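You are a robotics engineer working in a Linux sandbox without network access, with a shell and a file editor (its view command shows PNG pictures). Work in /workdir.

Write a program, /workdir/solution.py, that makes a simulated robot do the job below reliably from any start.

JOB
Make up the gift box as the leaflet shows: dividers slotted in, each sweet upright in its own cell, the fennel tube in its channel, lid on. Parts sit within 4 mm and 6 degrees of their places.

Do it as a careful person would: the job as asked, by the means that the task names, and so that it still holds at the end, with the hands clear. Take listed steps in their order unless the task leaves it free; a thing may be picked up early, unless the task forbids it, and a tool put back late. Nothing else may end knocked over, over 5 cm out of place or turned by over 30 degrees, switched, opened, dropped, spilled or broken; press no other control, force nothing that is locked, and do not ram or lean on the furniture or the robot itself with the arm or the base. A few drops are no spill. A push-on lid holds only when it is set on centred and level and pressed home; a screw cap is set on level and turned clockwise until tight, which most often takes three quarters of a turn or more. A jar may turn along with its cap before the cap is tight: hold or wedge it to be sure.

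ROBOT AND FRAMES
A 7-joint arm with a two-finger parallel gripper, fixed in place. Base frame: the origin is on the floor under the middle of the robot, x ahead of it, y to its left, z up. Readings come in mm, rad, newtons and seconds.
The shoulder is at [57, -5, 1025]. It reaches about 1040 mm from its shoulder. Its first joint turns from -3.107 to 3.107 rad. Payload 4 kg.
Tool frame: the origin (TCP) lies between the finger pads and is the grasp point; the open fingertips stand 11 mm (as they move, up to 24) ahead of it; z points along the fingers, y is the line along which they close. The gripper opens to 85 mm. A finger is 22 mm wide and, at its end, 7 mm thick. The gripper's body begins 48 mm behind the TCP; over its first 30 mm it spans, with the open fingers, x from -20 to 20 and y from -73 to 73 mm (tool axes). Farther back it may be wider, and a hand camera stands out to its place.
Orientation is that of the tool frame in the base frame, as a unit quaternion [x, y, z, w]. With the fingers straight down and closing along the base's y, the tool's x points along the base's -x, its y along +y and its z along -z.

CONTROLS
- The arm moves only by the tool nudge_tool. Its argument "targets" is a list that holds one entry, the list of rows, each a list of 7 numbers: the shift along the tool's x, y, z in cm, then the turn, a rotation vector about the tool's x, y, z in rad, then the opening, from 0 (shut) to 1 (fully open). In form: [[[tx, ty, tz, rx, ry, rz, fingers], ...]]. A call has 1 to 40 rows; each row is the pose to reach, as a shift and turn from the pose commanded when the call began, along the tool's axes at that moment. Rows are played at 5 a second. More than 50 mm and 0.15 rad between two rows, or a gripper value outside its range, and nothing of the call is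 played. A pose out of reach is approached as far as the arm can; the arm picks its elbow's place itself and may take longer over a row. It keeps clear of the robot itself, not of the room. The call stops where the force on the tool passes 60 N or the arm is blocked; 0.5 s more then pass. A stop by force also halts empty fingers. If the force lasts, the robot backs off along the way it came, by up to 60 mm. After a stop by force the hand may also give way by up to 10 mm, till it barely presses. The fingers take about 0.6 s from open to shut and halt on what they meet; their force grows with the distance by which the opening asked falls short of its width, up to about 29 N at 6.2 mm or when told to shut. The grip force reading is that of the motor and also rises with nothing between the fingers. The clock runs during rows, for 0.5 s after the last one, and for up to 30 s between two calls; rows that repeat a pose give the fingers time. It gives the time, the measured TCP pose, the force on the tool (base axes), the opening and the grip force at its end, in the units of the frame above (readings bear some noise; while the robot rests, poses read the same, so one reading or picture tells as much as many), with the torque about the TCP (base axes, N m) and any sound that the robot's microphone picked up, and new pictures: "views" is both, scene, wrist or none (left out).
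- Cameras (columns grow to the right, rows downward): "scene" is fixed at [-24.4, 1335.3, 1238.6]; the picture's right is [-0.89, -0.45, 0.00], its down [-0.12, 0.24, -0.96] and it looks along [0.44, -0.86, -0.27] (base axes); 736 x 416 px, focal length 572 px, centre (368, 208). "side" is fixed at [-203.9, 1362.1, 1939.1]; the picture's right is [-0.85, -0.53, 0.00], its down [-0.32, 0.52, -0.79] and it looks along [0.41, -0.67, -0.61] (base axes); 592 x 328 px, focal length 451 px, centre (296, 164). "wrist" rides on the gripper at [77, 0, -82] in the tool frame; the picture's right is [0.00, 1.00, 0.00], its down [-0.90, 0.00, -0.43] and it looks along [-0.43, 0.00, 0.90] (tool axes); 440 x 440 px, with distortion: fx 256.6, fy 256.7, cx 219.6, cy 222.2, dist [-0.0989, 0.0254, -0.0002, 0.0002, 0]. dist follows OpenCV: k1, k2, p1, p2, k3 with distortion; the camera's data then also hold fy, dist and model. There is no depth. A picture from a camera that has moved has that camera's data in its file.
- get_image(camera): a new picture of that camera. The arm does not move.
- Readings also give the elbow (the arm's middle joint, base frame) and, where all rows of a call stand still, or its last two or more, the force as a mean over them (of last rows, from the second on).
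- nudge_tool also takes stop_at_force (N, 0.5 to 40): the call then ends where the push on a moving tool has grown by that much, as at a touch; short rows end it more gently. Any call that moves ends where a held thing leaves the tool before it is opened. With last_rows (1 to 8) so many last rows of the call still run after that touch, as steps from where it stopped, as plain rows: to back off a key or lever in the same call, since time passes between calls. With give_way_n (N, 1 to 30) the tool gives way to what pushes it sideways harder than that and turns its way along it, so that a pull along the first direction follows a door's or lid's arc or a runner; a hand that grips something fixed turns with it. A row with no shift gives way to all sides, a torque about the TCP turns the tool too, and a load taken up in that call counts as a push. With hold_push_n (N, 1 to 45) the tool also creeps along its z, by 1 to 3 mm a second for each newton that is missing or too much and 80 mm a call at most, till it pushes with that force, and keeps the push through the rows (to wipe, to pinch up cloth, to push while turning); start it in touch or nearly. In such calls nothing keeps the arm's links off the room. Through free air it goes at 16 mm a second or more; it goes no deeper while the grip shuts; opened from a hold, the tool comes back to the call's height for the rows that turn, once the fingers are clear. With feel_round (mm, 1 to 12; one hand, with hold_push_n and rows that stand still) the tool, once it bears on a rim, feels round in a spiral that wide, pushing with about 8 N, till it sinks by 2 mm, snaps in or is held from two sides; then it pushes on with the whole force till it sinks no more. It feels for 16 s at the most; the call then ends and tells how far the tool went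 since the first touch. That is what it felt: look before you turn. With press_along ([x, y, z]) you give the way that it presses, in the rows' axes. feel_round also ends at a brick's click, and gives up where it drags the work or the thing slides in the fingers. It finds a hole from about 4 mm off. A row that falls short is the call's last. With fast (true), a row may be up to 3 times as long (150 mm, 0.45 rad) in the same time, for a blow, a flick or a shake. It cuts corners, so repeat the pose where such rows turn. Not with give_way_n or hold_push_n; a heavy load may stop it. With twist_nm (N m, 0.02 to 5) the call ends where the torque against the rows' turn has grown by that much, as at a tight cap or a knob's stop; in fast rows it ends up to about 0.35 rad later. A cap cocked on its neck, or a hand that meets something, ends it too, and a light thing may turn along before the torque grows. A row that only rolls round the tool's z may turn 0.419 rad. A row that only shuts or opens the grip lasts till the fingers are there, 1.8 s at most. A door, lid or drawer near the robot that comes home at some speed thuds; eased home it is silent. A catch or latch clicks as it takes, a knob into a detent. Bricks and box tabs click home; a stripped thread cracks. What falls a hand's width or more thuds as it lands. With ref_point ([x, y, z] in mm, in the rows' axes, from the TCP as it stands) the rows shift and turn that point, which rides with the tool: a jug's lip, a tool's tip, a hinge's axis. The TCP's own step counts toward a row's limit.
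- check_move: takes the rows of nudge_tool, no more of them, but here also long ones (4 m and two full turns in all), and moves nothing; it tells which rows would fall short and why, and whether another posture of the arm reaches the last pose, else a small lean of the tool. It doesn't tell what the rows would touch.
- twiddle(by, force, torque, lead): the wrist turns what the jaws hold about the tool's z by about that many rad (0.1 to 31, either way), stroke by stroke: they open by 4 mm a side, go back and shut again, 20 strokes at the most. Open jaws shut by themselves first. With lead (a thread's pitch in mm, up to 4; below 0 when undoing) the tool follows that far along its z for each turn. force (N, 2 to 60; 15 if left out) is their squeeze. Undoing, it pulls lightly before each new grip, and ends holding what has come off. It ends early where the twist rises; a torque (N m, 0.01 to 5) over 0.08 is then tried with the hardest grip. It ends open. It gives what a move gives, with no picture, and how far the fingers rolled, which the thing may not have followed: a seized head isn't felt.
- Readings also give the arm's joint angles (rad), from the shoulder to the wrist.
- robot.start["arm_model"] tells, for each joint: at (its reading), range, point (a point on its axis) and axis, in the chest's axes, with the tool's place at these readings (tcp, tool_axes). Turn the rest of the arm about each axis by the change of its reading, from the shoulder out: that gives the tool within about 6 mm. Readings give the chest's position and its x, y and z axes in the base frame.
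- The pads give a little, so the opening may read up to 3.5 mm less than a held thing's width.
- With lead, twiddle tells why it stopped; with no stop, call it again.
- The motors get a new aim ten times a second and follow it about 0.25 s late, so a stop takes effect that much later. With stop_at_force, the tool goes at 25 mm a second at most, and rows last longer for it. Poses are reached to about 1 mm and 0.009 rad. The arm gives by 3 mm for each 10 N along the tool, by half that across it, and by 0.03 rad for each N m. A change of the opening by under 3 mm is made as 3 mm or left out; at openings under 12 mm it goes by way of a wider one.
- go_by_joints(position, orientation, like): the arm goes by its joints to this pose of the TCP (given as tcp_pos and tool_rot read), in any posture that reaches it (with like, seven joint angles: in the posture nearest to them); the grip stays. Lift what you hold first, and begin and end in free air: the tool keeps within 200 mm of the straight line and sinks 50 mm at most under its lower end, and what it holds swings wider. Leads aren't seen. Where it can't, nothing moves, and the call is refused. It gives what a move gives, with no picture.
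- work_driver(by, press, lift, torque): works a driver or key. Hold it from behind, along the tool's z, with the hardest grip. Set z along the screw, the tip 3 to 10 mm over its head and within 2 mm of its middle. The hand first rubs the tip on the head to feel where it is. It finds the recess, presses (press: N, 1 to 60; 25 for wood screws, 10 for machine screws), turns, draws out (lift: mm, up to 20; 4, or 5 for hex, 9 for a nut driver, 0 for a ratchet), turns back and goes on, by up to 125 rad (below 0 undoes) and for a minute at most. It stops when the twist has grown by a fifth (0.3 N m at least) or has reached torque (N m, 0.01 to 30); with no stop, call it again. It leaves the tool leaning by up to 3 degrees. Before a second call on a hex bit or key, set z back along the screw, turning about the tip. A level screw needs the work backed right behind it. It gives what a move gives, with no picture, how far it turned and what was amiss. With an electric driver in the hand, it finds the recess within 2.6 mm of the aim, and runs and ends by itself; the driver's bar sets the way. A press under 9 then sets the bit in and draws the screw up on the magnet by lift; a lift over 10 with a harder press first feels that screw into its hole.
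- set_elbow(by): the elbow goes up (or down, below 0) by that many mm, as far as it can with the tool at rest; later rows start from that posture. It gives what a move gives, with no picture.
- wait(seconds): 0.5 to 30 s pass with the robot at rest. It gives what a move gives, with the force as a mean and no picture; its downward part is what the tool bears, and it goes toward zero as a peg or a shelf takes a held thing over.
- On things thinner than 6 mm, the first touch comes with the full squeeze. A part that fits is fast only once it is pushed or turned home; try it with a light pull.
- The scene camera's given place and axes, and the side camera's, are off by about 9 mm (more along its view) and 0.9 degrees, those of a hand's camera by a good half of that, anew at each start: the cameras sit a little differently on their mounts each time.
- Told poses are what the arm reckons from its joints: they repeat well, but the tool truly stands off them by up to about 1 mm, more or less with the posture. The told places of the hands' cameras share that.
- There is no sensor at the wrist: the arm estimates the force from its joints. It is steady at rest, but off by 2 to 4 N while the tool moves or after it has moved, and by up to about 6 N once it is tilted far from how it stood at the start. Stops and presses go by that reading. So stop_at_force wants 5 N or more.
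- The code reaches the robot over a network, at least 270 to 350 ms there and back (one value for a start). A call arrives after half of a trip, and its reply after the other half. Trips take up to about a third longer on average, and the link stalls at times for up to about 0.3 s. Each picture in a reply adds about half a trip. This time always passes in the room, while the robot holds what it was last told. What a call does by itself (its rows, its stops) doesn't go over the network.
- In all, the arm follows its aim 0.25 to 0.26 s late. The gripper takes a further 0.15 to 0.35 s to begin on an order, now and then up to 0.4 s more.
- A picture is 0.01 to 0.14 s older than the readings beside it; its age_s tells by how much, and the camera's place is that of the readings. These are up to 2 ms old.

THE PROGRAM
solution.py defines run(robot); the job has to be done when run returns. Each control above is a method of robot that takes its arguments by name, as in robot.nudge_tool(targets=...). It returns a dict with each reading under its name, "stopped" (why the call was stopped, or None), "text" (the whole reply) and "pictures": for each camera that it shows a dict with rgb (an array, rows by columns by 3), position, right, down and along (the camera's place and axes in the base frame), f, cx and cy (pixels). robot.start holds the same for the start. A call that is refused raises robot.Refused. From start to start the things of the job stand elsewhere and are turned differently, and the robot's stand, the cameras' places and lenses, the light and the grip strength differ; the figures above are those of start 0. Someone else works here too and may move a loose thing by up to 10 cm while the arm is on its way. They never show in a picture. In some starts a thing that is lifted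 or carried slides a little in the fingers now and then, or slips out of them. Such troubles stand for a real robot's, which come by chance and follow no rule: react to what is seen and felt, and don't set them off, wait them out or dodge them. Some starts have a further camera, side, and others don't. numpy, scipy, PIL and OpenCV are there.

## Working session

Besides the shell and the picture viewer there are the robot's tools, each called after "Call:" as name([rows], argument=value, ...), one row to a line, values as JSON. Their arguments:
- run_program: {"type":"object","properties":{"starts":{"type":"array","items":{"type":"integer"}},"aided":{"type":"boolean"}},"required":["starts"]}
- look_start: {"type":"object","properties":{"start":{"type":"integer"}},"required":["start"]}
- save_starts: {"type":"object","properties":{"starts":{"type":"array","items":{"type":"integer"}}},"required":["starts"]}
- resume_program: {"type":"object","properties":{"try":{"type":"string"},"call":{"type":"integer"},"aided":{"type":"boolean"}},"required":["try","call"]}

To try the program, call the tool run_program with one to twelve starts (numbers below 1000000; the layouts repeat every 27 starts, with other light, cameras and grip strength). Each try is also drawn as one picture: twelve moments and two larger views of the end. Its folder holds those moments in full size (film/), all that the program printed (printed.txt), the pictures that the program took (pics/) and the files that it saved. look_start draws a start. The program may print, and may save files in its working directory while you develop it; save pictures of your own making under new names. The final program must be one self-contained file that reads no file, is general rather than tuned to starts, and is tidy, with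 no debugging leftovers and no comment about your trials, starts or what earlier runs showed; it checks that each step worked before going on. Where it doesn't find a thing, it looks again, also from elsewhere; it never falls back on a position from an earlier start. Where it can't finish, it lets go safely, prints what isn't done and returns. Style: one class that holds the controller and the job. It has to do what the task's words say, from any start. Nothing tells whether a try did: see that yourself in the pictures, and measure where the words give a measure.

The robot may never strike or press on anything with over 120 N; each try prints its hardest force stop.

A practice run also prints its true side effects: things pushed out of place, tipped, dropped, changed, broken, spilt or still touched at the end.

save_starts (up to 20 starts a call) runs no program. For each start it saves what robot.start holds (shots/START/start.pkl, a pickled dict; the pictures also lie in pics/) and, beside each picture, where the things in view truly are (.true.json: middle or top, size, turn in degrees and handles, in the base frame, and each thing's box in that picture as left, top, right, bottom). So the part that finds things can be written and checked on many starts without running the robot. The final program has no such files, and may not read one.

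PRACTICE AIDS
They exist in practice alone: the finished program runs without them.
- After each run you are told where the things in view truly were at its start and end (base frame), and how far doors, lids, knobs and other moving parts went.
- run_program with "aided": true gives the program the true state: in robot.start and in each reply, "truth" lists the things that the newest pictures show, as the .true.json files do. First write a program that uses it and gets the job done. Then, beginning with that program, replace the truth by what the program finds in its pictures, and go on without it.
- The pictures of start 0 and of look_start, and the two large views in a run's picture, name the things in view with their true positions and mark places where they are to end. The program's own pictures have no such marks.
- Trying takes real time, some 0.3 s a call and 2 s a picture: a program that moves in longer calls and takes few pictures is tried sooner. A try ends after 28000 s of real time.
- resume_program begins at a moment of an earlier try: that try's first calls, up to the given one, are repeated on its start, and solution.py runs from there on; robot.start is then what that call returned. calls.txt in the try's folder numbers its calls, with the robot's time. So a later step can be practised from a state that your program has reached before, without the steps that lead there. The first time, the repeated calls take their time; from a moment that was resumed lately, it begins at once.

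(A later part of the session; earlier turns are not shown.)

```bash
cd /workdir && sed -n 382,420p p1.py; cat p1b.py; cat dbg.py
```

```text
    return outer + rim_edges(BOX_HALF - CARD, BOX_HEIGHT, 3)


def refine_box(view, box, span=9.0, lift=0.6):
    """The box's pose from its rim, near a guess. None if too little of the rim is there."""
    for reach in (span, 3.0):
        hits = find_edges(view, box, box_outline(view, box), reach, "card")
        if len(hits) < 10:
            return None
        box = fit_edges(view, box, hits, reach / 4, (10, 10, lift, 0, 0, 0.1))
    for reach, tolerance in ((1.5, 0.5), (1.1, 0.25)):
        hits = find_edges(view, box, box_edges(view, box), reach)
        if len(hits) < 10:
            return None
        box = fit_edges(view, box, hits, tolerance, (3, 3, lift, lift / 200, lift / 200, 0.03))
    hits = hits[np.abs(edge_errors(view.camera, box, hits)) < 0.6]
    if min(np.sum(hits[:, 3] == 0), np.sum(hits[:, 3] == 1)) < 6 or len(hits) < 24:
        return None
    return SimpleNamespace(pose=box, hits=hits)


def search_box(view, centre, radius):
    """The best place for an open box round a point: score and pose, with the channel on either side."""
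    step, reach = 2.5, 140
    rim, seen, x, y = plan(view, pose((*centre[:2], BENCH + BOX_HEIGHT)), radius + reach, radius + reach, step)
    foot, foot_seen, _, _ = plan(view, pose((*centre[:2], BENCH)), radius + reach, radius + reach, step)
    card = likeness(rim, "card") * 2 - 1
    beyond = np.minimum(card, likeness(foot, "card") * 2 - 1)

    def template(u, v):
        out = np.maximum(np.abs(u) - BOX_HALF[0], np.abs(v) - BOX_HALF[1])
        inside = 0.8 * mean_over((out < -5) & (out > -35)) + 0.2 * mean_over((out < 0) & (out > -6))
        outside = 0.8 * mean_over((out > 6) & (out < 13)) + 0.2 * mean_over((out > 0) & (out < 6))
        return inside / 2, -outside / 2, -mean_over(out < -5) * 6

    ribbon = cv2.erode(likeness(rim, "ribbon"), np.ones((2, 2)))
    layers = (card * seen, beyond * (seen & foot_seen), ribbon * seen)
    score, yaws = sweep(layers, template, reach, step, np.arange(0, 180, 3) * DEG)
    return peak(np.where(np.hypot(x, y) <= radius, score, -1), yaws, x, y, centre, BENCH)


# ---------------------------------------------------------------- things that have fallen

def turned_shape(profile):
    """The surface of a round thing. The profile's rows are radius, height and the material up to the next row."""
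    points, areas, materials = [], [], []
    for (r0, z0, material), (r1, z1, _) in zip(profile, profile[1:]):
        rings = int(np.ceil(np.hypot(r1 - r0, z1 - z0) / 4.0)) if material else 0
        for share in (np.arange(rings) + 0.5) / rings:
            r, z = r0 + share * (r1 - r0), z0 + share * (z1 - z0)
            count = max(8, int(1.2 * r))
            for angle in (np.arange(count) + share) * 2 * np.pi / count:
                points.append(apply(pose(yaw=angle), (r, 0, z)))
                areas.append(apply(pose(yaw=angle), (z1 - z0, 0, r0 - r1)) * 2 * np.pi * r / count / rings)
                materials.append(material)
    return SimpleNamespace(points=np.array(points), areas=np.array(areas), materials=np.array(materials))


def sweet_shape(kind):
    """A sweet in its paper cup, about its middle."""
    body = {"laddu": ((14.5, 0), (13, 6.3), (8.3, 11.8), (0, 14)),
            "barfi": ((13.5, 0), (13.5, 12.5), (12, 14), (0, 14)),
            "peda": ((14.8, 0), (14.5, 9.5), (10, 13.7), (6, 14)),
            "pink": ((14.8, 0), (14.5, 9.5), (10, 13.7), (0, 14))}[kind]
    cup = ((0, -14, "white"), (13.7, -14, "white"), (17.5, -0.5, None))
    return turned_shape((*cup, *((r, z, kind) for r, z in body)))


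def strokes(length):
    """Kernels with one straight line each."""
    x, y = grid(length / 2, length / 2, 1.0)
    return [((np.abs(np.cos(a) * y - np.sin(a) * x) < 0.6) & (np.hypot(x, y) <= length / 2)).astype(np.uint8)
            for a in np.arange(0, 180, 22.5) * DEG]


def evidence(view, material, too_big):
    """Per pixel, from -1 against the material to 1 for it; 0 in patches that one of the kernels fits into."""
    colours = cv2.GaussianBlur(view.rgb, (0, 0), 1.0)
    like = likeness(colours, material, 1.5)
    layer = like * (colours.min(2) + 1 if material in ("white", "pink") else 1)
    closed = cv2.dilate(layer, np.ones((3, 3)))
    background = np.max([cv2.morphologyEx(closed, cv2.MORPH_OPEN, kernel) for kernel in too_big], 0)
    standing_out = ramp(background / (layer + 1e-3), 0.9, 0.6) * (0.7 if material == "white" else 1)
    return (like * (1 + standing_out) - 1) * view.free


def fit_shape(views, shape, too_big, places, turns):
    """The pose at which a shape best explains several views, evolved from many guesses: score and pose."""
    names, material = np.unique(shape.materials, return_inverse=True)
    maps = [np.array([evidence(view, name, too_big) for name in names]) for view in views]
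    size = np.linalg.norm(shape.areas, axis=1).sum() / 4

    def scores(places, turns):
        axes = turns.as_matrix().transpose(0, 2, 1)
        points, areas = shape.points @ axes + places[:, None], shape.areas @ axes
        total = 0.0
        for view, layers in zip(views, maps):
            toward = view.camera[:3, 3] - places
            shown = np.maximum(areas @ (toward / np.linalg.norm(toward, axis=1)[:, None])[..., None], 0)[..., 0]
            at = np.clip(np.rint(project(view, points)), 0, np.array(view.free.shape[::-1]) - 1).astype(int)
            total = total + (shown * layers[material, at[..., 1], at[..., 0]]).sum(1)
        return total / (size * len(views))

    random = np.random.default_rng(0)
    reach = np.sqrt(np.mean(shape.points ** 2, 0).sum() - np.mean(shape.points ** 2, 0))
    for spread in np.geomspace(4.0, 0.4, 10):
        score = np.concatenate([scores(places[i:i + 1000], turns[i:i + 1000]) for i in range(0, len(places), 1000)])
        best = np.argsort(-score)[:int(25 * spread)]
        result = pose(places[best[0]], turn=turns[best[0]].as_rotvec())
        parents = np.resize(best, 900)
        noise = random.normal(size=(900, 6)) * spread * (np.arange(900) >= len(best))[:, None]
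        places = places[parents] + noise[:, :3] * [0.7, 0.7, 1.5]
        turns = turns[parents] * Rotation.from_rotvec(noise[:, 3:] / reach)
    return score.max(), result


def fit_sweet(views, kind, centre, radius):
    """A sweet that lies anyhow round a point: score and the pose of its middle."""
    random = np.random.default_rng(0)
    count = int(3 * radius ** 2)
    places = random.uniform((*centre[:2] - radius, BENCH + 14), (*centre[:2] + radius, BENCH + 52), (count, 3))
    return fit_shape(views, sweet_shape(kind), strokes(76), places, Rotation.random(count, random))


def fit_tube(views, guess):
    """The tube, level or not, near a guess: score and the pose of its middle."""
    radius, end, joint = TUBE_WIDTH / 2, TUBE_LENGTH / 2, TUBE_LENGTH / 2 - TUBE_CAP
    shape = turned_shape(((0, -end, "cap"), (radius, -end, "cap"), (radius, -joint, "fennel"),
                          (radius, joint, "cap"), (radius, end, "cap"), (0, end, None)))
    random = np.random.default_rng(0)
    places = random.uniform((*guess[:2, 3] - 20, BENCH + 7), (*guess[:2, 3] + 20, BENCH + 50), (8000, 3))
    angles = random.uniform(-1, 1, (8000, 2)) * [10 * DEG, 20 * DEG] + [yaw_of(guess), np.pi / 2]
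    score, tube = fit_shape(views, shape, [np.ones((45, 45), np.uint8)], places, Rotation.from_euler("ZY", angles))
    x, y, z = tube[:3, 2]
    return score, pose(tube[:3, 3], np.arctan2(y, x)) @ pose(turn=(0, -np.arcsin(z), 0))


import pickle, traceback
np.set_printoptions(linewidth=200, suppress=True, precision=2)
_out = open("dbg.txt", "w")
_log = []
def _fmt(a):
    if isinstance(a, (float, np.floating)): return "%.2f" % a
    if isinstance(a, (tuple, list)): return "(" + " ".join(_fmt(b) for b in a) + ")"
    return str(a)
def dbg(*a):
    print("#%d" % (len(_log) - 1), *[_fmt(b) for b in a], file=_out, flush=True)
class _Spy:
    def __init__(s, r): s.r = r; s.start = r.start; s.Refused = r.Refused
    def __getattr__(s, name):
        def call(**k):
            o = getattr(s.r, name)(**k)
            e = {a: b for a, b in o.items()}; e["args"] = k; e["name"] = name
            _log.append(e)
            extra = [l for l in o.get("text", "").splitlines() if "sound" in l.lower() or "short" in l.lower() or "hear" in l.lower()]
            if (o.get("stopped") and "stop_at_force" not in k) or extra: dbg("!!", o.get("stopped"), extra)
            return o
        return call
_run = run
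def run(robot):
    try: _run(_Spy(robot))
    except Exception: traceback.print_exc(file=_out); print("EXC")
    _out.flush()
    pickle.dump(_log, open("log.pkl", "wb"))
```

```bash
cd /workdir && sed -n 1,430p p2.py
```

```text
# ---------------------------------------------------------------- the job

@lru_cache
def finger_outline(opening):
    """Points on both fingers, in the tool's frame, from the tips up."""
    points = []
    for up in (*np.arange(0.0, 22.0, 1.5), *np.arange(24.0, 46.0, 3.0)):
        across = opening / 2 + np.linspace(0, np.interp(up, (6, 10, 22, 45), (7, 13, 13, 17)), 4)
        points.append(corners(np.linspace(-11, 11, 5), (*across, *-across), [tip_length(opening) - up]))
    return np.vstack(points)


@lru_cache
def hand_outline(opening):
    """Points on the fingers, on the gripper's body and on the wrist behind it."""
    body = corners((-20, 20), np.linspace(-73, 73, 9), (-48, -63, -78))
    ring = np.array([(np.cos(angle), np.sin(angle), 0) for angle in np.arange(0, 360, 20) * DEG])
    wrist = [radius * ring + [0, 0, z] for radius, z in ((42, -92), (42, -110), (42, -130), (50, -150), (50, -170))]
    return np.vstack([finger_outline(opening), body, *wrist])


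def headroom(tool, opening, box, sweets=()):
    """By how much the hand has to stay over this pose to clear the tray, the box with its dividers and these sweets."""
    points = apply(tool, hand_outline(opening))
    outside = np.max(np.abs(apply(inverse(box), points)[:, :2]) - BOX_HALF, axis=1)
    ground = np.select([outside > 1.5, outside > -CARD - 1.5], [TRAY, BENCH + BOX_HEIGHT], BENCH + GRID_TOP)
    for sweet in sweets:
        near = np.linalg.norm((points - sweet[:3, 3])[:, :2], axis=1) < SWEET_WIDTH / 2 - 1
        ground[near] = np.maximum(ground[near], sweet[2, 3] + SWEET_HEIGHT)
    return max(0.0, np.max(ground + 0.7 - points[:, 2]))


def awkward(tool, rise):
    """Whether the hand can't work at this pose and that far above it."""
    return not in_reach(tool, rise) or twist(tool) > 100 * DEG


def unmasked(view):
    """The same view for looking at what is between the fingers."""
    return SimpleNamespace(**{**vars(view), "free": np.ones_like(view.free)})


class GiftBoxPacker:
    """Drives the arm and packs the box."""

    def __init__(self, robot):
        self.robot = robot
        self.mount = np.eye(4)
        self.opening = FULL_OPENING
        self.sweet_grips = dict.fromkeys(SWEET_SEEN_AT, SWEET_WIDTH - 1.8)
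        self.overview, self.left_standing = [], []
        self.last_seen, self.homes = {}, {}
        self.box = self.box_view = self.load = self.lifted = None
        self.read(robot.start)
        self.aim = self.tool

    # ------------------------------------------------------------ moving

    def read(self, reply):
        self.reply = reply
        self.tool = pose(reply["tcp_pos"], turn=Rotation.from_quat(reply["tool_rot"]).as_rotvec())
        self.width = reply["gripper_width"]

    def path(self, stations, step):
        """Poses from the present aim through the stations; the hand never turns through its wrist's stop."""
        heading, lean = heading_and_lean(self.aim)
        wrist = bearing(self.aim[:3, 3]) + self.reply["joint angles"][6]
        last = np.r_[self.aim[:3, 3], wrist + wrap(heading - wrist), lean]
        poses = []
        for station in stations:
            heading, lean = heading_and_lean(station)
            goal = np.r_[station[:3, 3], outward(heading, station[:3, 3], 2 * np.pi), lean]
            change = goal - last
            turn = abs(change[3]) + np.linalg.norm(change[4:])
            count = int(np.ceil(max(np.linalg.norm(change[:3]) / step, turn / 0.14, 0.1)))
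            for share in np.arange(1, count + 1) / count:
                at = last + share * change
                poses.append(pose(at[:3], turn=at[4:]) @ hand_axes(at[3], 0))
            last = goal
        return poses

    def play(self, poses, look=False, pressing=False, **options):
        """Plays poses as rows, and keeps track of the pose that the arm aims at, which it only nearly reaches."""
        for first in range(0, len(poses), 40):
            batch = poses[first:first + 40]
            steps = [inverse(self.aim) @ each for each in batch]
            rows = [[*step[:3, 3] / 10, *turn_of(step), self.opening / FULL_OPENING] for step in steps]
            views = "wrist" if look and first + 40 >= len(poses) else "none"
            self.read(self.robot.nudge_tool(targets=[np.array(rows).tolist()], views=views, **options))
            if self.load:
                self.load.last_at = (self.tool @ self.load.held)[:3, 3]
                if self.width < self.opening + 0.6:
                    dbg("LOST", self.load.name, self.tool[:3, 3], self.width, self.opening)  # DBG
                    self.last_seen[self.load.name], self.load = self.load.last_at, None
            if self.reply["stopped"]:
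                self.aim = self.tool
                return False
            error = inverse(batch[-1]) @ self.tool
            small = np.linalg.norm(error[:3, 3]) < 2 and np.linalg.norm(turn_of(error)) < 1 * DEG
            share = 0.0 if pressing else 0.25 if small else 1.0
            self.aim = batch[-1] @ pose(share * error[:3, 3], turn=share * turn_of(error))
        return True

    def move(self, *stations, opening=None, step=45.0, look=False):
        """Moves through free air. With look, gives the wrist camera's view from the end."""
        if opening is not None:
            self.opening = opening
        for _ in range(3):
            poses = self.path(stations, step)
            if self.play(poses + poses[-1:] * (2 if look else 1), look):
                return self.view() if look else None
            stations = (shifted(self.aim, dz=20), *stations[-2:])
        raise RuntimeError(f"the arm was stopped on its way: {self.reply['stopped']}")

    def travel(self, target, **options):
        """Moves by way of a safe height."""
        stations = [target]
        if np.linalg.norm((target - self.aim)[:2, 3]) > 30:
            stations = [shifted(end, dz=TRAVEL_HEIGHT - end[2, 3]) for end in (self.aim, target)
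                        if end[2, 3] < TRAVEL_HEIGHT - 5] + stations
        return self.move(*stations, **options)

    def lower(self, target, force=7.0, step=3.0):
        """Goes to a pose gently, till it is there or meets something. Gives the height that is left."""
        self.play(self.path([target], step), pressing=True, stop_at_force=force)
        dbg("  lower", self.tool[2, 3] - target[2, 3], self.reply["ft_force"], (self.reply["stopped"] or "")[:50])  # DBG
        return self.tool[2, 3] - target[2, 3]

    def rise(self, height, **options):
        return self.move(shifted(self.aim, dz=height), step=12.0, **options)

    def feel_home(self, seat, clear, force, offsets):
        """Presses the load into its seat from a clear height; where it catches, tries a little to the side."""
        for offset in offsets:
            aim = pose(offset) @ seat
            self.move(shifted(self.aim, dz=seat[2, 3] + clear - self.aim[2, 3]), shifted(aim, dz=clear), step=3.0)
            if self.load and self.lower(shifted(aim, dz=-7), force, 2.0) < 7 + 5:
                return True
        return False

    # ------------------------------------------------------------ holding

    def grip(self, opening):
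        self.opening = opening
        for _ in range(3):
            if self.play([self.aim] * 4, pressing=True):
                break

    def grip_softly(self, asked, least):
        """Shuts on a sweet, from the opening asked down, with too little force to dent it. False if it isn't there."""
        for _ in range(20):
            self.grip(asked)
            force = self.reply["finger_force"]
            dbg("  grip", asked, self.width, force)  # DBG
            if 2 <= force <= 6.5 and self.width > asked + 0.7:
                return True
            self.grip(asked + 4)
            asked += np.clip((force - 5) / 4.5, -1.1, 2.0)
            if asked < least:
                break
        return False

    def lift(self, name, thing, outline, height):
        """Lifts what the fingers have shut on, given its pose and its outline in that frame. False if it isn't held."""
        self.load = self.lifted = SimpleNamespace(name=name, held=inverse(self.tool) @ thing, outline=outline,
                                                  origin=thing, rest=self.aim, width=self.width)
        self.rise(height)
        return self.load is not None

    def let_go(self, opening):
        self.load = None
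        self.grip(opening)
        self.rise(35)

    def put_back(self):
        """Sets the load down at its place of rest, if it is still held."""
        load = self.load
        if load:
            self.rise(25)
            self.travel(shifted(load.rest, dz=45), step=25.0)
        if self.load:
            self.lower(load.rest)
            self.let_go(load.width + 9)

    def slide(self, touch, opening, change):
        """Lays a fingertip on a light thing's top with about 2 N, and draws it along by a change of pose."""
        self.travel(shifted(touch, dz=25), opening=opening)
        forces = []
        if self.lower(shifted(touch, dz=4), 5.0) < 1.5:
            for height in np.arange(3.5, -3.5, -0.6):
                self.play([shifted(touch, dz=height)] * 5, pressing=True)
                forces.append(self.reply["ft_force"][2])
                if len(forces) > 3 and forces[-1] > np.median(forces[:-1]) + 1.7:
                    self.play(self.path([change @ self.aim], 1.0), pressing=True)
                    break
        dbg("  slide", forces)  # DBG
        self.rise(25)

    # ------------------------------------------------------------ looking

    def view(self):
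        view = make_view(self.reply["pictures"]["wrist"], self.mount, self.tool, self.width)
        if self.load:
            hide(view, apply(self.tool @ self.load.held, self.load.outline))
        return view

    def look_over(self, point, height, heading=None, pitch=20 * DEG, back=0.0):
        heading = bearing(point) if heading is None else heading
        opening = None if self.load else FULL_OPENING
        if self.aim[2, 3] < TRAVEL_HEIGHT - 50:
            self.rise(30)
        return self.travel(eye_pose(point, height, heading, pitch, back), opening=opening, look=True)

    def look_round(self, point):
        """Three views of a point from different sides."""
        spots = apply(pose((*point[:2], BENCH + 20), bearing(point)), [(-45, 50, 0), (45, 0, 0), (-45, -50, 0)])
        return [self.look_over(spot, 175, bearing(point)) for spot in spots]

    def survey(self, shift=(0, 0)):
        """Takes pictures of the whole bench."""
        self.overview = [self.look_over((*np.add(spot, shift), BENCH), 390, 0.0, 25 * DEG) for spot in SURVEY_SPOTS]

    def find(self, name, search, least):
        """Finds a thing from close by: where it was last seen, else where pictures of the whole bench show it."""
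        near = self.last_seen.get(name)
        for shift in (None, (0, 0), (70, -90), (-30, 90)):
            if shift:
                self.survey(shift)
            if shift or near is None:
                found = [search(view, view.camera[:3, 3] + [60, 0, 0], 240) for view in self.overview]
                near = max(found, key=lambda entry: entry[0])[1][:3, 3]
            view = self.look_over((*near[:2], BENCH), 290, back=40)
            score, place = search(view, near, 160)
            dbg("find", name, round(score, 2), place[:2, 3], yaw_of(place) / DEG)  # DBG
            if score >= least:
                self.last_seen[name] = place[:3, 3]
                return view, place
        raise RuntimeError(f"no {name} was found")

    # ------------------------------------------------------------ the box

    def look_at_box(self, box):
        middle = apply(box, (0, 0, BOX_HEIGHT))
        return self.look_over(middle, 200, outward(yaw_of(box), middle, np.pi / 2), back=25)

    def find_box(self, span=9.0, lift=0.6):
        """Finds the box anew, and the side that its channel is on."""
        for _ in range(TRIES):
            _, box = self.find("box", search_box, 0.6)
            view = self.look_at_box(box)
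            fit = refine_box(view, search_box(view, box[:3, 3], 30)[1], span, lift)
            if fit is None or len(fit.hits) < 60:
                self.last_seen.pop("box")
                self.survey()
                continue
            box = pose((*fit.pose[:2, 3], BENCH), yaw_of(fit.pose))
            if self.box is None:
                self.box = box @ pose(yaw=np.pi * (channel_side(view, fit.pose) < 0))
            self.box, self.box_view = aligned(box, self.box), view
            dbg("box", self.box[:3, 3], yaw_of(self.box) / DEG, channel_side(view, self.box), len(fit.hits))  # DBG
            return
        raise RuntimeError("the box's rim could not be made out")

    def calibrate_camera(self):
        """Learns how the camera sits on the hand by looking at the box from several sides."""
        for _ in range(TRIES):
            self.find_box(span=12.0, lift=4.0)
            middle = apply(self.box, (0, 0, BOX_HEIGHT))
            sightings = []
            for turn, aside, height in ((70, 0, 230), (0, 70, 250), (0, -70, 250), (-70, 0, 230), (0, 0, 170)):
                spot = middle + aside * pose(yaw=bearing(middle))[:3, 1]
                view = self.look_over(spot, height, bearing(middle) + turn * DEG, back=20)
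                fit = refine_box(view, search_box(view, middle, 25)[1], 12.0, 4.0)
                if fit is not None:
                    sightings.append((view, fit))
            if len(sightings) < 4:
                continue
            mount, box, worst = calibrate(sightings, self.mount, self.box)
            dbg("calib", len(sightings), mount[:3, 3], turn_of(mount) / DEG, box[:3, 3], yaw_of(box) / DEG, worst)  # DBG
            if worst < 0.5:
                self.mount, self.box = mount, box
                for view in self.overview:
                    view.camera = view.told @ mount
                return
        raise RuntimeError("the pictures of the box don't agree")

    def box_in(self, view, within, least_hits=0):
        """The box's pose as a view shows it, or None unless that is near where it was."""
        fit = refine_box(view, self.box, 6.0)
        dbg("  box", fit and (fit.pose[:3, 3], yaw_of(fit.pose) / DEG, len(fit.hits)))  # DBG
        if fit is None or len(fit.hits) < least_hits or apart(fit.pose, self.box) > within:
            return None
        return pose((*fit.pose[:2, 3], BENCH), yaw_of(fit.pose))

    def check_box(self):
        """Takes a new picture of the whole box and brings its pose up to date."""
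        self.box_view = self.look_at_box(self.box)
        box = self.box_in(self.box_view, 6.0, 70)
        if box is None:
            self.find_box()
        else:
            self.box = box

    def hover(self, place, bottom, go):
        """Brings the load over the box, which may have been moved meanwhile. Gives the view from there.

        Place gives the tool's goal from the load's pose in the hand, bottom is the height to keep
        the load at, and go is the way to move. Gives None if the load is lost.
        """
        unmoved = False
        for _ in range(TRIES):
            if not self.load:
                return None
            goal, before = place(self.load.held), self.box
            lowest = apply(goal @ self.load.held, self.load.outline)[:, 2].min()
            view = go(shifted(goal, dz=bottom - lowest), step=25.0, look=True)
            if self.load and (unmoved or self.box_in(view, 4.0) is not None):
                return view
            self.check_box()
            unmoved = apart(before, self.box) < 3
        raise RuntimeError("the box does not stay in its place")

    # ------------------------------------------------------------ the dividers

    def divider_is_in(self, length, x, y, yaw):
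        return shows_divider(self.box_view, self.box @ pose((x, y, GRID_TOP), yaw), length)

    def take_divider(self, length):
        """Lifts a divider out of its rack. The load's frame is the middle of its top edge."""
        _, top = self.find("divider", lambda *where: search_divider(*where, length, self.box), 0.8)
        heading = outward(yaw_of(top), top[:3, 3])
        top = pose(top[:3, 3], heading)
        trace = trace_divider(self.look_over(top[:3, 3], 160, heading, 15 * DEG, back=-12), top, length)
        dbg("  trace", trace and (trace.ends, trace.share))  # DBG
        if trace is None or None in trace.ends or abs(trace.ends[1] - trace.ends[0] - length) > 5:
            return False
        top = trace.pose @ pose((np.mean(trace.ends), 0, 0))
        grasp = hand_pose(apply(top, (1, 0, -9)), hand_axes(yaw_of(top), 15 * DEG), CARD)
        self.move(shifted(grasp, dz=22), opening=13.0)
        if self.lower(grasp) > 2:
            return False
        self.grip(0.0)
        return self.lift("divider", top, corners((-length / 2 - 2, length / 2 + 2), (-4, 4), (0, -DIVIDER_HEIGHT)), 45)

    def see_held_divider(self, view, length):
        """Corrects the divider's pose in the hand from the half of it that shows."""
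        expected = view.tool @ self.load.held
        trace = trace_divider(unmasked(view), expected, length, 4.0, start=20.0)
        dbg("  held", trace and (apply(inverse(expected), trace.pose[:3, 3]), wrap(yaw_of(trace.pose) - yaw_of(expected)) / DEG, trace.ends, trace.share))  # DBG
        if trace is not None:
            along = 0.0 if trace.ends[1] is None else trace.ends[1] - length / 2
            self.load.held = inverse(view.tool) @ trace.pose @ pose((along, 0, 0))

    def carry_divider(self, length, x, y, yaw):
        def seat(held):
            top = self.box @ pose((x, y, GRID_TOP), yaw)
            return pose(top[:3, 3], outward(yaw_of(top), top[:3, 3])) @ inverse(held)

        if not self.take_divider(length):
            return
        for _ in range(3):
            view = self.hover(seat, CARRY_HEIGHT, self.travel)
            if view is None:
                return
            before = seat(self.load.held)
            self.see_held_divider(view, length)
            box = self.box_in(view, 2.0)
            self.box = self.box if box is None else box
            if apart(before, seat(self.load.held)) < 0.6:
                break
        held = self.load.held
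        top = seat(held) @ held
        # Off its seat, the divider's ends pass the rim with room to spare.
        if length == LONG:
            askew = top @ pose(yaw=-12 * DEG * np.sign(wrap(yaw_of(top) - bearing(top[:3, 3]))))
        else:
            askew = pose(3 * self.box[:3, 1]) @ top
        self.move(shifted(askew, dz=37) @ inverse(held))
        offsets = [aside * top[:3, 1] for aside in (0, 0.9, -0.9, 1.8, -1.8)]
        if self.lower(shifted(askew, dz=24) @ inverse(held), 8) < 2 and self.feel_home(seat(held), 24, 12, offsets):
            self.let_go(13.0)
        self.put_back()

    def slot_divider(self, *divider):
        self.carry_divider(*divider)
        self.check_box()

    # ------------------------------------------------------------ the sweets

    def sweet_in_cell(self, kind, cell):
        """The pose of the sweet that stands in a cell, in that cell's frame, or None."""
        place = self.box @ pose((*cell, FLOOR))
        sweet = refine_sweet(self.box_view, kind, place[:3, 3])
        if sweet is None or shows_cup(self.box_view, kind, place):
            return None
        yaw = wrap(yaw_of(sweet) - yaw_of(place), np.pi / 2) if kind == "barfi" else 0.0
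        return pose(apply(inverse(place), sweet[:3, 3]), yaw)

    def sweet_is_in(self, kind, cell, within=3.7, turn=5.5 * DEG):
        sweet = self.sweet_in_cell(kind, cell)
        dbg("  sweet?", kind, cell, None if sweet is None else (sweet[:2, 3], yaw_of(sweet) / DEG, refine_sweet.body))  # DBG
        return sweet is not None and np.linalg.norm(sweet[:2, 3]) < within and abs(yaw_of(sweet)) < turn

    def loose_sweets(self, view, kind, centre, radius):
        return [(score, sweet) for score, sweet in search_sweets(view, kind, centre, radius)
                if score > SWEET_SCORE and not over_box(self.box, sweet[0, 3], sweet[1, 3])]

    def set_down_pose(self, cell, held):
        """The best pose to let a held sweet go at, and its cost: mostly the height that the sweet has to drop."""
        choices = []
        for quarter in range(4):
            tool = self.box @ pose((*cell, FLOOR), quarter * np.pi / 2) @ inverse(held)
            drop = headroom(tool, SWEET_WIDTH + 4, self.box)
            choices.append((drop + twist(tool) + 100 * awkward(tool, 45), shifted(tool, dz=drop)))
        return min(choices, key=lambda choice: choice[0])

    def plan_sweet_grasp(self, sweet, kind, cell, others):
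        """The grasp that keeps the fingers off the other sweets and suits the cell."""
        choices = []
        for pitch in np.array([12, 18, 24, 30]) * DEG:
            held = inverse(hand_pose((0, 0, SWEET_GRIPPED_AT), hand_axes(0, pitch), SWEET_WIDTH))
            cost = self.set_down_pose(cell, held)[0]
            for turn in np.arange(0, 360, 90 if kind == "barfi" else 15) * DEG:
                turned = sweet @ pose(yaw=turn)
                tool = turned @ inverse(held)
                tips = apply(tool, finger_outline(44)[:200])
                gap = min((np.linalg.norm((tips - other)[:, :2], axis=1).min() - SWEET_WIDTH / 2
                           for other in others), default=99)
```

```bash
cd /workdir && sed -n 430,860p p2.py
```

```text
                           for other in others), default=99)
                choices.append((cost + 2 * twist(tool) + 3 * max(0, 8 - gap) + 100 * awkward(tool, 45), tool, turned))
        return min(choices, key=lambda choice: choice[0])[1:]

    def take_sweet(self, kind, cell):
        """Lifts a loose sweet. The load's frame is the middle of its underside."""
        def search(view, centre, radius):
            return max(self.loose_sweets(view, kind, centre, radius), key=lambda entry: entry[0],
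                       default=(0.0, pose(centre)))

        wide, sweet = self.find(kind, search, SWEET_SCORE)
        view = self.look_over(sweet[:3, 3], 185, pitch=15 * DEG)
        sweet = refine_sweet(view, kind, np.r_[sweet[:2, 3], ground_at(view, sweet[:3, 3])])
        if sweet is None:
            dbg("  GONE")  # DBG
            return False
        self.left_standing = []
        for picture, radius in ((view, 80), (wide, 240)):
            for each in SWEET_SEEN_AT:
                known = [sweet] + [other for _, other in self.left_standing]
                self.left_standing += [(each, new) for _, new in self.loose_sweets(picture, each, sweet[:3, 3], radius)
                                       if min(apart(new, other) for other in known) > 20]
        others = [other[:3, 3] for _, other in self.left_standing]
        grasp, sweet = self.plan_sweet_grasp(sweet, kind, cell, others)
        dbg("sweet", kind, sweet[:3, 3], len(others), np.array(heading_and_lean(grasp)[0]) / DEG, np.linalg.norm(heading_and_lean(grasp)[1]) / DEG, refine_sweet.body, search(view, sweet[:3, 3], 10)[0])  # DBG
        view = self.move(shifted(grasp, dz=24), opening=44.0, look=True)
        seen = refine_sweet(unmasked(view), kind, sweet[:3, 3], shaded=True)
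        dbg("  there", None if seen is None else (apply(inverse(sweet), seen[:3, 3])[:2], refine_sweet.body))  # DBG
        if seen is None or apart(seen, sweet) > 4 or self.lower(grasp) > 2:
            return False
        if not self.grip_softly(self.sweet_grips[kind], SWEET_WIDTH - 5):
            return False
        self.sweet_grips[kind] = self.opening + (self.reply["finger_force"] - 4.2) / 12
        sweet = pose(apply(self.tool @ inverse(grasp), sweet[:3, 3]), yaw_of(sweet))
        return self.lift(kind, sweet, corners((-19, 19), (-19, 19), (0, SWEET_HEIGHT)), CARRY_HEIGHT - sweet[2, 3])

    def carry_sweet(self, kind, cell):
        def release(held):
            return self.set_down_pose(cell, held)[1]

        view = self.take_sweet(kind, cell) and self.hover(release, CARRY_HEIGHT, self.move)
        if not view:
            return
        expected = view.tool @ self.load.held
        seen = refine_sweet(unmasked(view), kind, expected[:3, 3], shaded=True)
        dbg("  held", None if seen is None else (apply(inverse(expected), seen[:3, 3])[:2], refine_sweet.body), self.width, self.reply["finger_force"])  # DBG
        if seen is not None and apart(seen, expected) > 4.5:
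            self.load.held = self.load.held @ pose((apply(inverse(expected), seen[:3, 3])[0], 0, 0))
            self.move(shifted(self.aim, *(release(self.load.held) - self.aim)[:2, 3]))
        if self.load and self.lower(release(self.load.held)) < 2:
            self.let_go(SWEET_WIDTH + 4)
        self.put_back()

    def centre_sweet(self, kind, cell):
        """Draws a sweet that stands off the middle of its cell there."""
        for _ in range(3):
            sweet = self.sweet_in_cell(kind, cell)
            if sweet is None or self.sweet_is_in(kind, cell, 2.4, 4 * DEG):
                return
            goal = self.box @ pose((*cell, FLOOR + SWEET_HEIGHT))
            top = goal @ sweet
            axes = (hand_axes(bearing(top[:3, 3]) + np.pi / 2, 0, roll) for roll in ROLLS)
            touch = min((hand_pose(top[:3, 3], each, 0) for each in axes),
                        key=lambda tool: 100 * (not in_reach(tool, 25)) + tool[2, 2])
            self.slide(touch, 0.0, goal @ pose(-0.2 * sweet[:3, 3]) @ inverse(top))
            self.check_box()

    def place_sweet(self, kind, cell):
        if self.sweet_in_cell(kind, cell) is None:
            self.lifted = None
            self.carry_sweet(kind, cell)
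            self.check_box()
            if self.lifted and self.sweet_in_cell(kind, cell) is None:
                self.rescue_sweet(kind, self.lifted)
        self.centre_sweet(kind, cell)

    # ------------------------------------------------------------ a sweet that has fallen

    def boxed_sweets(self):
        """Kind and pose of each sweet that stands in its cell."""
        cells = [(kind, self.box @ pose((*cell, FLOOR)), self.sweet_in_cell(kind, cell)) for kind, cell in CELLS]
        return [(kind, place @ sweet) for kind, place, sweet in cells if sweet is not None]

    def see_fallen_sweet(self, kind, near, standing):
        """The pose of the middle of a sweet that lies anyhow round a point, or None."""
        def fit(point, radius):
            views = self.look_round(point)
            for view in views:
                for other, sweet in standing:
                    if other == kind:
                        hide(view, apply(sweet, 1.15 * sweet_shape(kind).points + [0, 0, SWEET_HEIGHT / 2]))
            return fit_sweet(views, kind, point, radius)

        best = (0.2, None)
        for shift in SEARCH_SHIFTS:
            score, sweet = fit(near + shift, 75)
            dbg("  fallen?", score, sweet[:3, 3], tilt_of(sweet) / DEG)  # DBG
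            if score > 0.12:
                score, sweet = fit(sweet[:3, 3], 20)
                dbg("  fallen", score, sweet[:3, 3], tilt_of(sweet) / DEG)  # DBG
                best = max(best, (score, sweet), key=lambda entry: entry[0])
            if best[0] > 0.35:
                break
        return best[1]

    def plan_fallen_grasp(self, sweet, shape, others, failed):
        """The grasp and opening that reach deepest past what stands round, and let the hand turn the sweet upright."""
        middle, ways = sweet[:3, 3], [(7, 0, 0)]
        if over_box(self.box, *middle[:2]) and middle[2] < BENCH + GRID_TOP + 4:
            # In a cell, a finger may edge in between the sweet and the box's wall.
            cell = min((apply(self.box, (*cell, 0)) for _, cell in CELLS), key=lambda at: np.hypot(*(at - middle)[:2]))
            middle = np.r_[cell[:2], middle[2]]
            ways += [(0.5, 3.5 * side, roll * side * DEG) for side in (-1, 1) for roll in (-7, 0, 7)]
        others = [other for other in others if apart(other, sweet) < 130]
        choices = []
        for heading, pitch in product(yaw_of(self.box) + np.arange(0, 360, 10) * DEG, FALLEN_PITCHES):
            for play, aside, roll in ways:
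                axes = hand_axes(heading, pitch, roll)
                width = round(np.ptp(apply(sweet, shape.points) @ axes[:3, 1]) + 1)
                tool = hand_pose(middle + apply(axes, (0, aside, 4)), axes, width)
                over = headroom(tool, width + play, self.box, others)
                skew = np.arcsin(min(1.0, abs(axes[:3, 1] @ sweet[:3, 2])))
                left = min(tilt_of(hand_axes(0, end) @ inverse(axes) @ sweet) for end in RIGHTING_PITCHES)
                cost = 2 * over + 10 * np.sin(2 * skew) + 6 * max(left, 0.2) + 0.5 * twist(tool) + abs(aside)
                cost += 12 * sum(abs(axes[:3, 1] @ grasp[:3, 1]) > 0.85 for grasp in failed)
                unfit = not in_reach(tool, 50) or self.near_leaflet(tool, pitch)
                choices.append((cost + 1000 * unfit, shifted(tool, dz=over), width + play, width, over, skew / DEG, pitch / DEG, left / DEG, aside, roll / DEG))
        dbg("  plan", min(choices, key=lambda choice: choice[0])[2:])  # DBG
        return min(choices, key=lambda choice: choice[0])[1:4]

    def near_leaflet(self, tool, pitch):
        """Whether the hand would come too close to the leaflet, which leans behind the box."""
        return apart(tool, self.box) < 170 and pitch < (10 * DEG if twist(tool) < 80 * DEG else 0)

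    def plan_righting(self, spot, others):
        """The pose that sets the load down on a spot as upright as the hand can."""
        choices = []
        for heading in bearing(spot) + np.arange(-90, 91, 15) * DEG:
            for pitch in RIGHTING_PITCHES:
                sweet = hand_axes(heading, pitch) @ self.load.held
                lowest = apply(sweet, self.load.outline)[:, 2].min()
                tool = pose(spot - [*sweet[:2, 3], lowest - 1]) @ hand_axes(heading, pitch)
                over = headroom(tool, self.width + 8, self.box, others)
                choices.append((2 * over + 15 * tilt_of(sweet) + twist(tool) + 1000 * awkward(tool, 50), shifted(tool, dz=over), over, pitch / DEG, tilt_of(sweet) / DEG))
        dbg("  righting", min(choices, key=lambda choice: choice[0])[2:])  # DBG
        return min(choices, key=lambda choice: choice[0])[1]

    def rescue_sweet(self, kind, lost):
        """Stands a sweet that has fallen back on the spot that it came from."""
        spot, near, shape, failed = lost.origin[:3, 3], lost.last_at, sweet_shape(kind), []
        for _ in range(2 * TRIES):
            standing = self.boxed_sweets() + self.left_standing
            dbg("RESCUE", kind, [other for other, _ in standing].count(kind), len(standing), near)  # DBG
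            if [other for other, _ in standing].count(kind) >= len(ROWS):
                return
            sweet = self.see_fallen_sweet(kind, near, standing)
            if sweet is None:
                return
            near, others = sweet[:3, 3], [other for _, other in standing]
            if tilt_of(sweet) < 50 * DEG:
                if near[2] < TRAY + 21 and not over_box(self.box, *near[:2]):
                    self.last_seen[kind] = near
                    return
                sweet = pose(near)
            grasp, opening, width = self.plan_fallen_grasp(sweet, shape, others, failed)
            self.travel(shifted(grasp, dz=35), opening=opening)
            gripped = self.lower(grasp) < 4 and self.grip_softly(width - 1, 24)
            if gripped and self.lift(kind, sweet, shape.points, CARRY_HEIGHT + 22 - near[2]):
                load, goal = self.load, self.plan_righting(spot, others)
                self.move(shifted(goal, dz=CARRY_HEIGHT + 4 - spot[2]), step=25.0)
                if self.load:
                    self.lower(goal)
                    self.let_go(load.width + 8)
                near, failed = load.last_at, []
            else:
                failed.append(grasp)
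            self.check_box()

    # ------------------------------------------------------------ the tube

    def tube_place(self):
        return self.box @ pose((0, CHANNEL_Y, FLOOR + TUBE_WIDTH / 2))

    def tube_offset(self):
        """How far along the channel the tube lies from its place, or None if it isn't in the channel."""
        place = self.tube_place()
        view = self.look_over(place[:3, 3], 200, outward(yaw_of(place), place[:3, 3]), back=20)
        for along in (0, -20, 20):
            tube = refine_tube(view, place @ pose((along, 0, 0)))
            offset = None if tube is None else apply(inverse(place), tube[:3, 3])
            dbg("  tube?", offset, getattr(refine_tube, "length", 0))  # DBG
            if offset is not None and abs(offset[0]) < 34 and abs(offset[1]) < 4:
                return offset[0]
        return None

    def tube_is_in(self):
        offset = self.tube_offset()
        return offset is not None and abs(offset) < 3.7

    def tube_hand(self, tube, pitches, rise):
        """The most upright pose in reach for the hand on the tube, and its pitch."""
        choices = []
        for pitch, roll in product(pitches, ROLLS):
            axes = hand_axes(outward(yaw_of(tube), tube[:3, 3]), pitch, roll)
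            tool = hand_pose(tube[:3, 3] + 4 * axes[:3, 2], axes, TUBE_WIDTH)
            choices.append((pitch + abs(roll) + 100 * (not in_reach(tool, rise)), tool, pitch))
        return min(choices, key=lambda choice: choice[0])[1:]

    def find_tube(self):
        def search(view, centre, radius):
            heights = (TRAY + TUBE_WIDTH / 2, BENCH + BOX_HEIGHT)
            return max((search_tube(view, centre, radius, z) for z in heights), key=lambda entry: entry[0])

        return self.find("fennel tube", search, 0.55)[1]

    def carry_tube(self):
        tube = pose((*self.find_tube()[:2, 3], TRAY + TUBE_WIDTH / 2))
        view = self.look_over(tube[:3, 3], 175, pitch=15 * DEG, back=15)
        tube = refine_tube(view, search_tube(view, tube[:3, 3], 20)[1])
        if tube is None:
            return
        self.homes.setdefault("fennel tube", tube)
        grasp, pitch = self.tube_hand(tube, np.arange(0, 25, 4) * DEG, 40)
        dbg("tube", tube[:3, 3], yaw_of(tube) / DEG, heading_and_lean(grasp)[1] / DEG)  # DBG
        seen = refine_tube(unmasked(self.move(shifted(grasp, dz=25), opening=25.0, look=True)), tube)
        dbg("  there", None if seen is None else apply(inverse(tube), seen[:3, 3]))  # DBG
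        if seen is None or apart(seen, tube) > 4 or self.lower(grasp) > 2:
            return
        self.grip(TUBE_WIDTH - 2)
        if not self.lift("fennel tube", tube, TUBE_OUTLINE, CARRY_HEIGHT - TRAY):
            return
        # The tube is round, so the hand may lean otherwise at the channel than it did at the tray.
        tool = self.tube_hand(self.tube_place(), [pitch], 60)[0]
        facing = aligned(self.tube_place(), tool)
        self.load.held = inverse(tool) @ facing

        def release(held):
            tool = aligned(self.tube_place(), facing) @ inverse(held)
            return shifted(tool, dz=headroom(tool, TUBE_WIDTH + 5, self.box))

        view = self.hover(release, CARRY_HEIGHT, self.move)
        if view is None:
            return
        expected = view.tool @ self.load.held
        seen = refine_tube(unmasked(view), expected)
        dbg("  held", None if seen is None else apply(inverse(expected), seen[:3, 3]), self.width, self.reply["finger_force"])  # DBG
        if seen is not None and apart(seen, expected) > 2:
            self.load.held = self.load.held @ pose((apply(inverse(expected), seen[:3, 3])[0], 0, 0))
            self.move(shifted(self.aim, *(release(self.load.held) - self.aim)[:2, 3]))
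        if self.load and self.lower(release(self.load.held)) < 2:
            self.let_go(TUBE_WIDTH + 5)
        self.put_back()

    def rescue_tube(self):
        """Lays the tube back on the tray from wherever it has fallen."""
        guess = self.find_tube()
        score, tube = fit_tube(self.look_round(guess[:3, 3]), guess)
        others = [sweet for _, sweet in self.boxed_sweets()]
        choices = []
        for along, pitch, roll in product(range(-44, 45, 4), np.array([12, 24]) * DEG, ROLLS[::5]):
            axes = hand_axes(outward(yaw_of(tube), tube[:3, 3]), pitch, roll)
            tool = hand_pose(apply(tube, (along, 0, 0)) + 3 * axes[:3, 2], axes, TUBE_WIDTH)
            over = headroom(tool, TUBE_WIDTH + 6, self.box, others)
            cost = 3 * over + abs(along) / 15 + 4 * (pitch + abs(roll)) + 100 * (not in_reach(tool, 50))
            choices.append((cost, shifted(tool, dz=over)))
        grasp = min(choices, key=lambda choice: choice[0])[1]
        dbg("  fallen tube", score, tube[:3, 3], yaw_of(tube) / DEG, tilt_of(tube) / DEG, min(choice[0] for choice in choices))  # DBG
        self.travel(shifted(grasp, dz=35), opening=TUBE_WIDTH + 6)
        self.lower(grasp, 5.0)
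        self.grip(TUBE_WIDTH - 4)
        if self.lift("fennel tube", tube, TUBE_OUTLINE, 40):
            rests = (self.homes["fennel tube"] @ pose((0, 0, 1), half) @ pose(turn=(roll, 0, 0)) @ inverse(self.load.held)
                     for half in (0, np.pi) for roll in 2 * ROLLS)
            self.load.rest = min(rests, key=lambda tool: 100 * awkward(tool, 45) + twist(tool) + 10 * tool[2, 2])
            self.last_seen["fennel tube"] = self.homes["fennel tube"][:3, 3]
            self.put_back()

    def centre_tube(self, offset):
        """Draws the tube along the channel with one finger; the other stays outside the box."""
        top = self.box @ pose((offset, CHANNEL_Y, FLOOR + TUBE_WIDTH))
        tool, pitch = self.tube_hand(top, np.arange(12, 25, 4) * DEG, 30)
        axes = pose(turn=turn_of(tool))
        aside = 11 * np.sign(axes[:3, 1] @ self.box[:3, 1]) * axes[:3, 1]
        touch = hand_pose(top[:3, 3] + aside + [0, 0, 11 * np.sin(pitch)], axes, 15)
        self.slide(touch, 15.0, pose(-(offset + np.sign(offset)) * self.box[:3, 0]))

    def lay_tube(self):
        offset = self.tube_offset() if "fennel tube" in self.homes else None
        if offset is None:
            if self.lifted and self.lifted.name == "fennel tube":
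                self.rescue_tube()
                self.check_box()
            self.carry_tube()
        else:
            self.centre_tube(offset)
        self.check_box()

    # ------------------------------------------------------------ the lid

    def lid_pose(self, place, held):
        """The tool's pose with the held lid at a place, either way round."""
        return min((place @ pose(yaw=half) @ inverse(held) for half in (0, np.pi)), key=twist)

    def lid_place(self):
        return self.box @ pose((0, 0, LID_ON))

    def lid_is_on(self):
        place = self.lid_place()
        fit = refine_lid(self.look_at_box(self.box), place)
        dbg("  lid?", fit and (apply(inverse(place), fit.pose[:3, 3]), turn_of(inverse(place) @ fit.pose) / DEG, len(fit.hits)))  # DBG
        return fit is not None and apart(fit.pose, place) < 3.5 and tilt_of(fit.pose) < 1.5 * DEG

    def see_lid(self):
        """The pose of the middle of the lid's top, on its board or wherever it has fallen; or None."""
        def search(view, centre, radius):
            heights = BOARD + LID_HEIGHT + np.array([0, 14, 27] if "lid" in self.homes else [0])
            return max((search_lid(view, centre, radius, z) for z in heights), key=lambda entry: entry[0])

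        lid = self.find("lid", search, 0.55)[1]
        view = self.look_over(lid[:3, 3], 250, back=35)
        fit = refine_lid(view, search(view, lid[:3, 3], 20)[1], 10.0, (10, 10, 12, 0.2, 0.2, 0.1))
        return fit and fit.pose

    def take_lid(self):
        """Lifts the lid by its bow. The load's frame is the middle of its top."""
        lid = self.see_lid()
        if lid is None:
            return False
        home = self.homes.setdefault("lid", lid)
        dbg("lid", lid[:3, 3], turn_of(lid) / DEG)  # DBG
        choices = []
        for pitch, turn in product(np.arange(10, 42, 2) * DEG, np.arange(0, 360, 10) * DEG):
            held = inverse(hand_pose((0, 0, 2 + 11 * np.sin(pitch)), hand_axes(turn, pitch), 32))
            tools = (lid @ inverse(held), self.lid_pose(self.lid_place(), held), self.lid_pose(home, held))
            cost = 4 * pitch + twist(tools[0]) + twist(tools[1]) + 100 * sum(awkward(tool, 45) for tool in tools)
            choices.append((cost, tools[0]))
        grasp = min(choices, key=lambda choice: choice[0])[1]
        fit = refine_lid(self.travel(shifted(grasp, dz=30), opening=55.0, look=True), lid)
        dbg("  there", fit and (apply(inverse(lid), fit.pose[:3, 3]), len(fit.hits)))  # DBG
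        if fit is None or apart(fit.pose, lid) > 4 or self.lower(grasp) > 2:
            return False
        self.grip(0.0)
        if not self.lift("lid", lid, np.zeros((1, 3)), 50):
            return False
        self.load.rest = self.lid_pose(home, self.load.held)
        return True

    def seat_lid(self):
        for _ in range(2):
            view = self.travel(shifted(self.lid_pose(self.lid_place(), self.load.held), dz=25), step=25.0, look=True)
            if not self.load:
                return
            fit = refine_lid(view, view.tool @ self.load.held)
            dbg("  held", fit and ((inverse(view.tool @ self.load.held) @ fit.pose)[:3, 3], turn_of(inverse(view.tool @ self.load.held) @ fit.pose) / DEG, len(fit.hits)), self.width)  # DBG
            if fit is not None:
                self.load.held = inverse(view.tool) @ fit.pose
        offsets = [self.box[:3, :2] @ shift for shift in ((0, 0), (1.5, 1.5), (-1.5, -1.5), (1.5, -1.5), (-1.5, 1.5))]
        if self.feel_home(self.lid_pose(self.lid_place(), self.load.held), 22, 15, offsets):
            self.last_seen["lid"] = self.box[:3, 3]
            self.let_go(50.0)

    def close_lid(self):
        """Puts the lid on. One that lies askew on the box, or won't go on, first goes back to its board."""
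        if self.take_lid() and apart(self.load.origin, self.box) > 240:
            self.seat_lid()
        if self.load:
            self.last_seen["lid"] = self.homes["lid"][:3, 3]
            self.put_back()
            if apart(pose(self.last_seen["lid"]), self.box) > 240:
                self.check_box()
                self.fill_cells()

    # ------------------------------------------------------------ the steps

    def achieve(self, attempt, is_done, *which):
        for _ in range(TRIES + 1):
            attempt(*which)
            if is_done(*which):
                return
        raise RuntimeError("several tries failed")

    def find_things(self):
        self.survey()
        self.calibrate_camera()
        self.check_box()

    def slot_dividers(self):
        for divider in DIVIDERS:
            self.achieve(self.slot_divider, self.divider_is_in, *divider)

    def fill_cells(self):
        """Puts each sweet in its cell, or back to its middle. No sweet is carried over an empty cell."""
        found = [sweet[:3, 3] for view in self.overview for kind in ("barfi", "peda")
                 for _, sweet in self.loose_sweets(view, kind, view.camera[:3, 3] + [60, 0, 0], 240)]
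        tray = apply(inverse(self.box), np.median(found or [self.box[:3, 3]], axis=0))
        for kind, cell in sorted(CELLS, key=lambda entry: np.linalg.norm(tray[:2] - entry[1])):
            self.achieve(self.place_sweet, self.sweet_is_in, kind, cell)

    def run(self):
        steps = [("finding the box", self.find_things),
                 ("slotting in the dividers", self.slot_dividers),
                 ("putting the sweets in their cells", self.fill_cells),
                 ("laying the fennel tube in its channel", lambda: self.achieve(self.lay_tube, self.tube_is_in)),
                 ("checking the sweets once more", self.fill_cells),
                 ("putting the lid on", lambda: self.achieve(self.close_lid, self.lid_is_on))]
        for number, (_, step) in enumerate(steps):
            try:
                step()
            except (RuntimeError, self.robot.Refused) as trouble:
                traceback.print_exc(file=_out)  # DBG
                print(f"Stopped: {trouble}. Not done: {'; '.join(name for name, _ in steps[number:])}.")
                self.withdraw()
                return
        print("The gift box is made up.")

    def withdraw(self):
        """Sets down what is held and takes the hand clear."""
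        try:
            self.put_back()
            self.rise(max(20.0, TRAVEL_HEIGHT - self.aim[2, 3]))
        except (RuntimeError, self.robot.Refused) as trouble:
            print(f"The hand could not be taken clear: {trouble}.")


def run(robot):
    GiftBoxPacker(robot).run()
```

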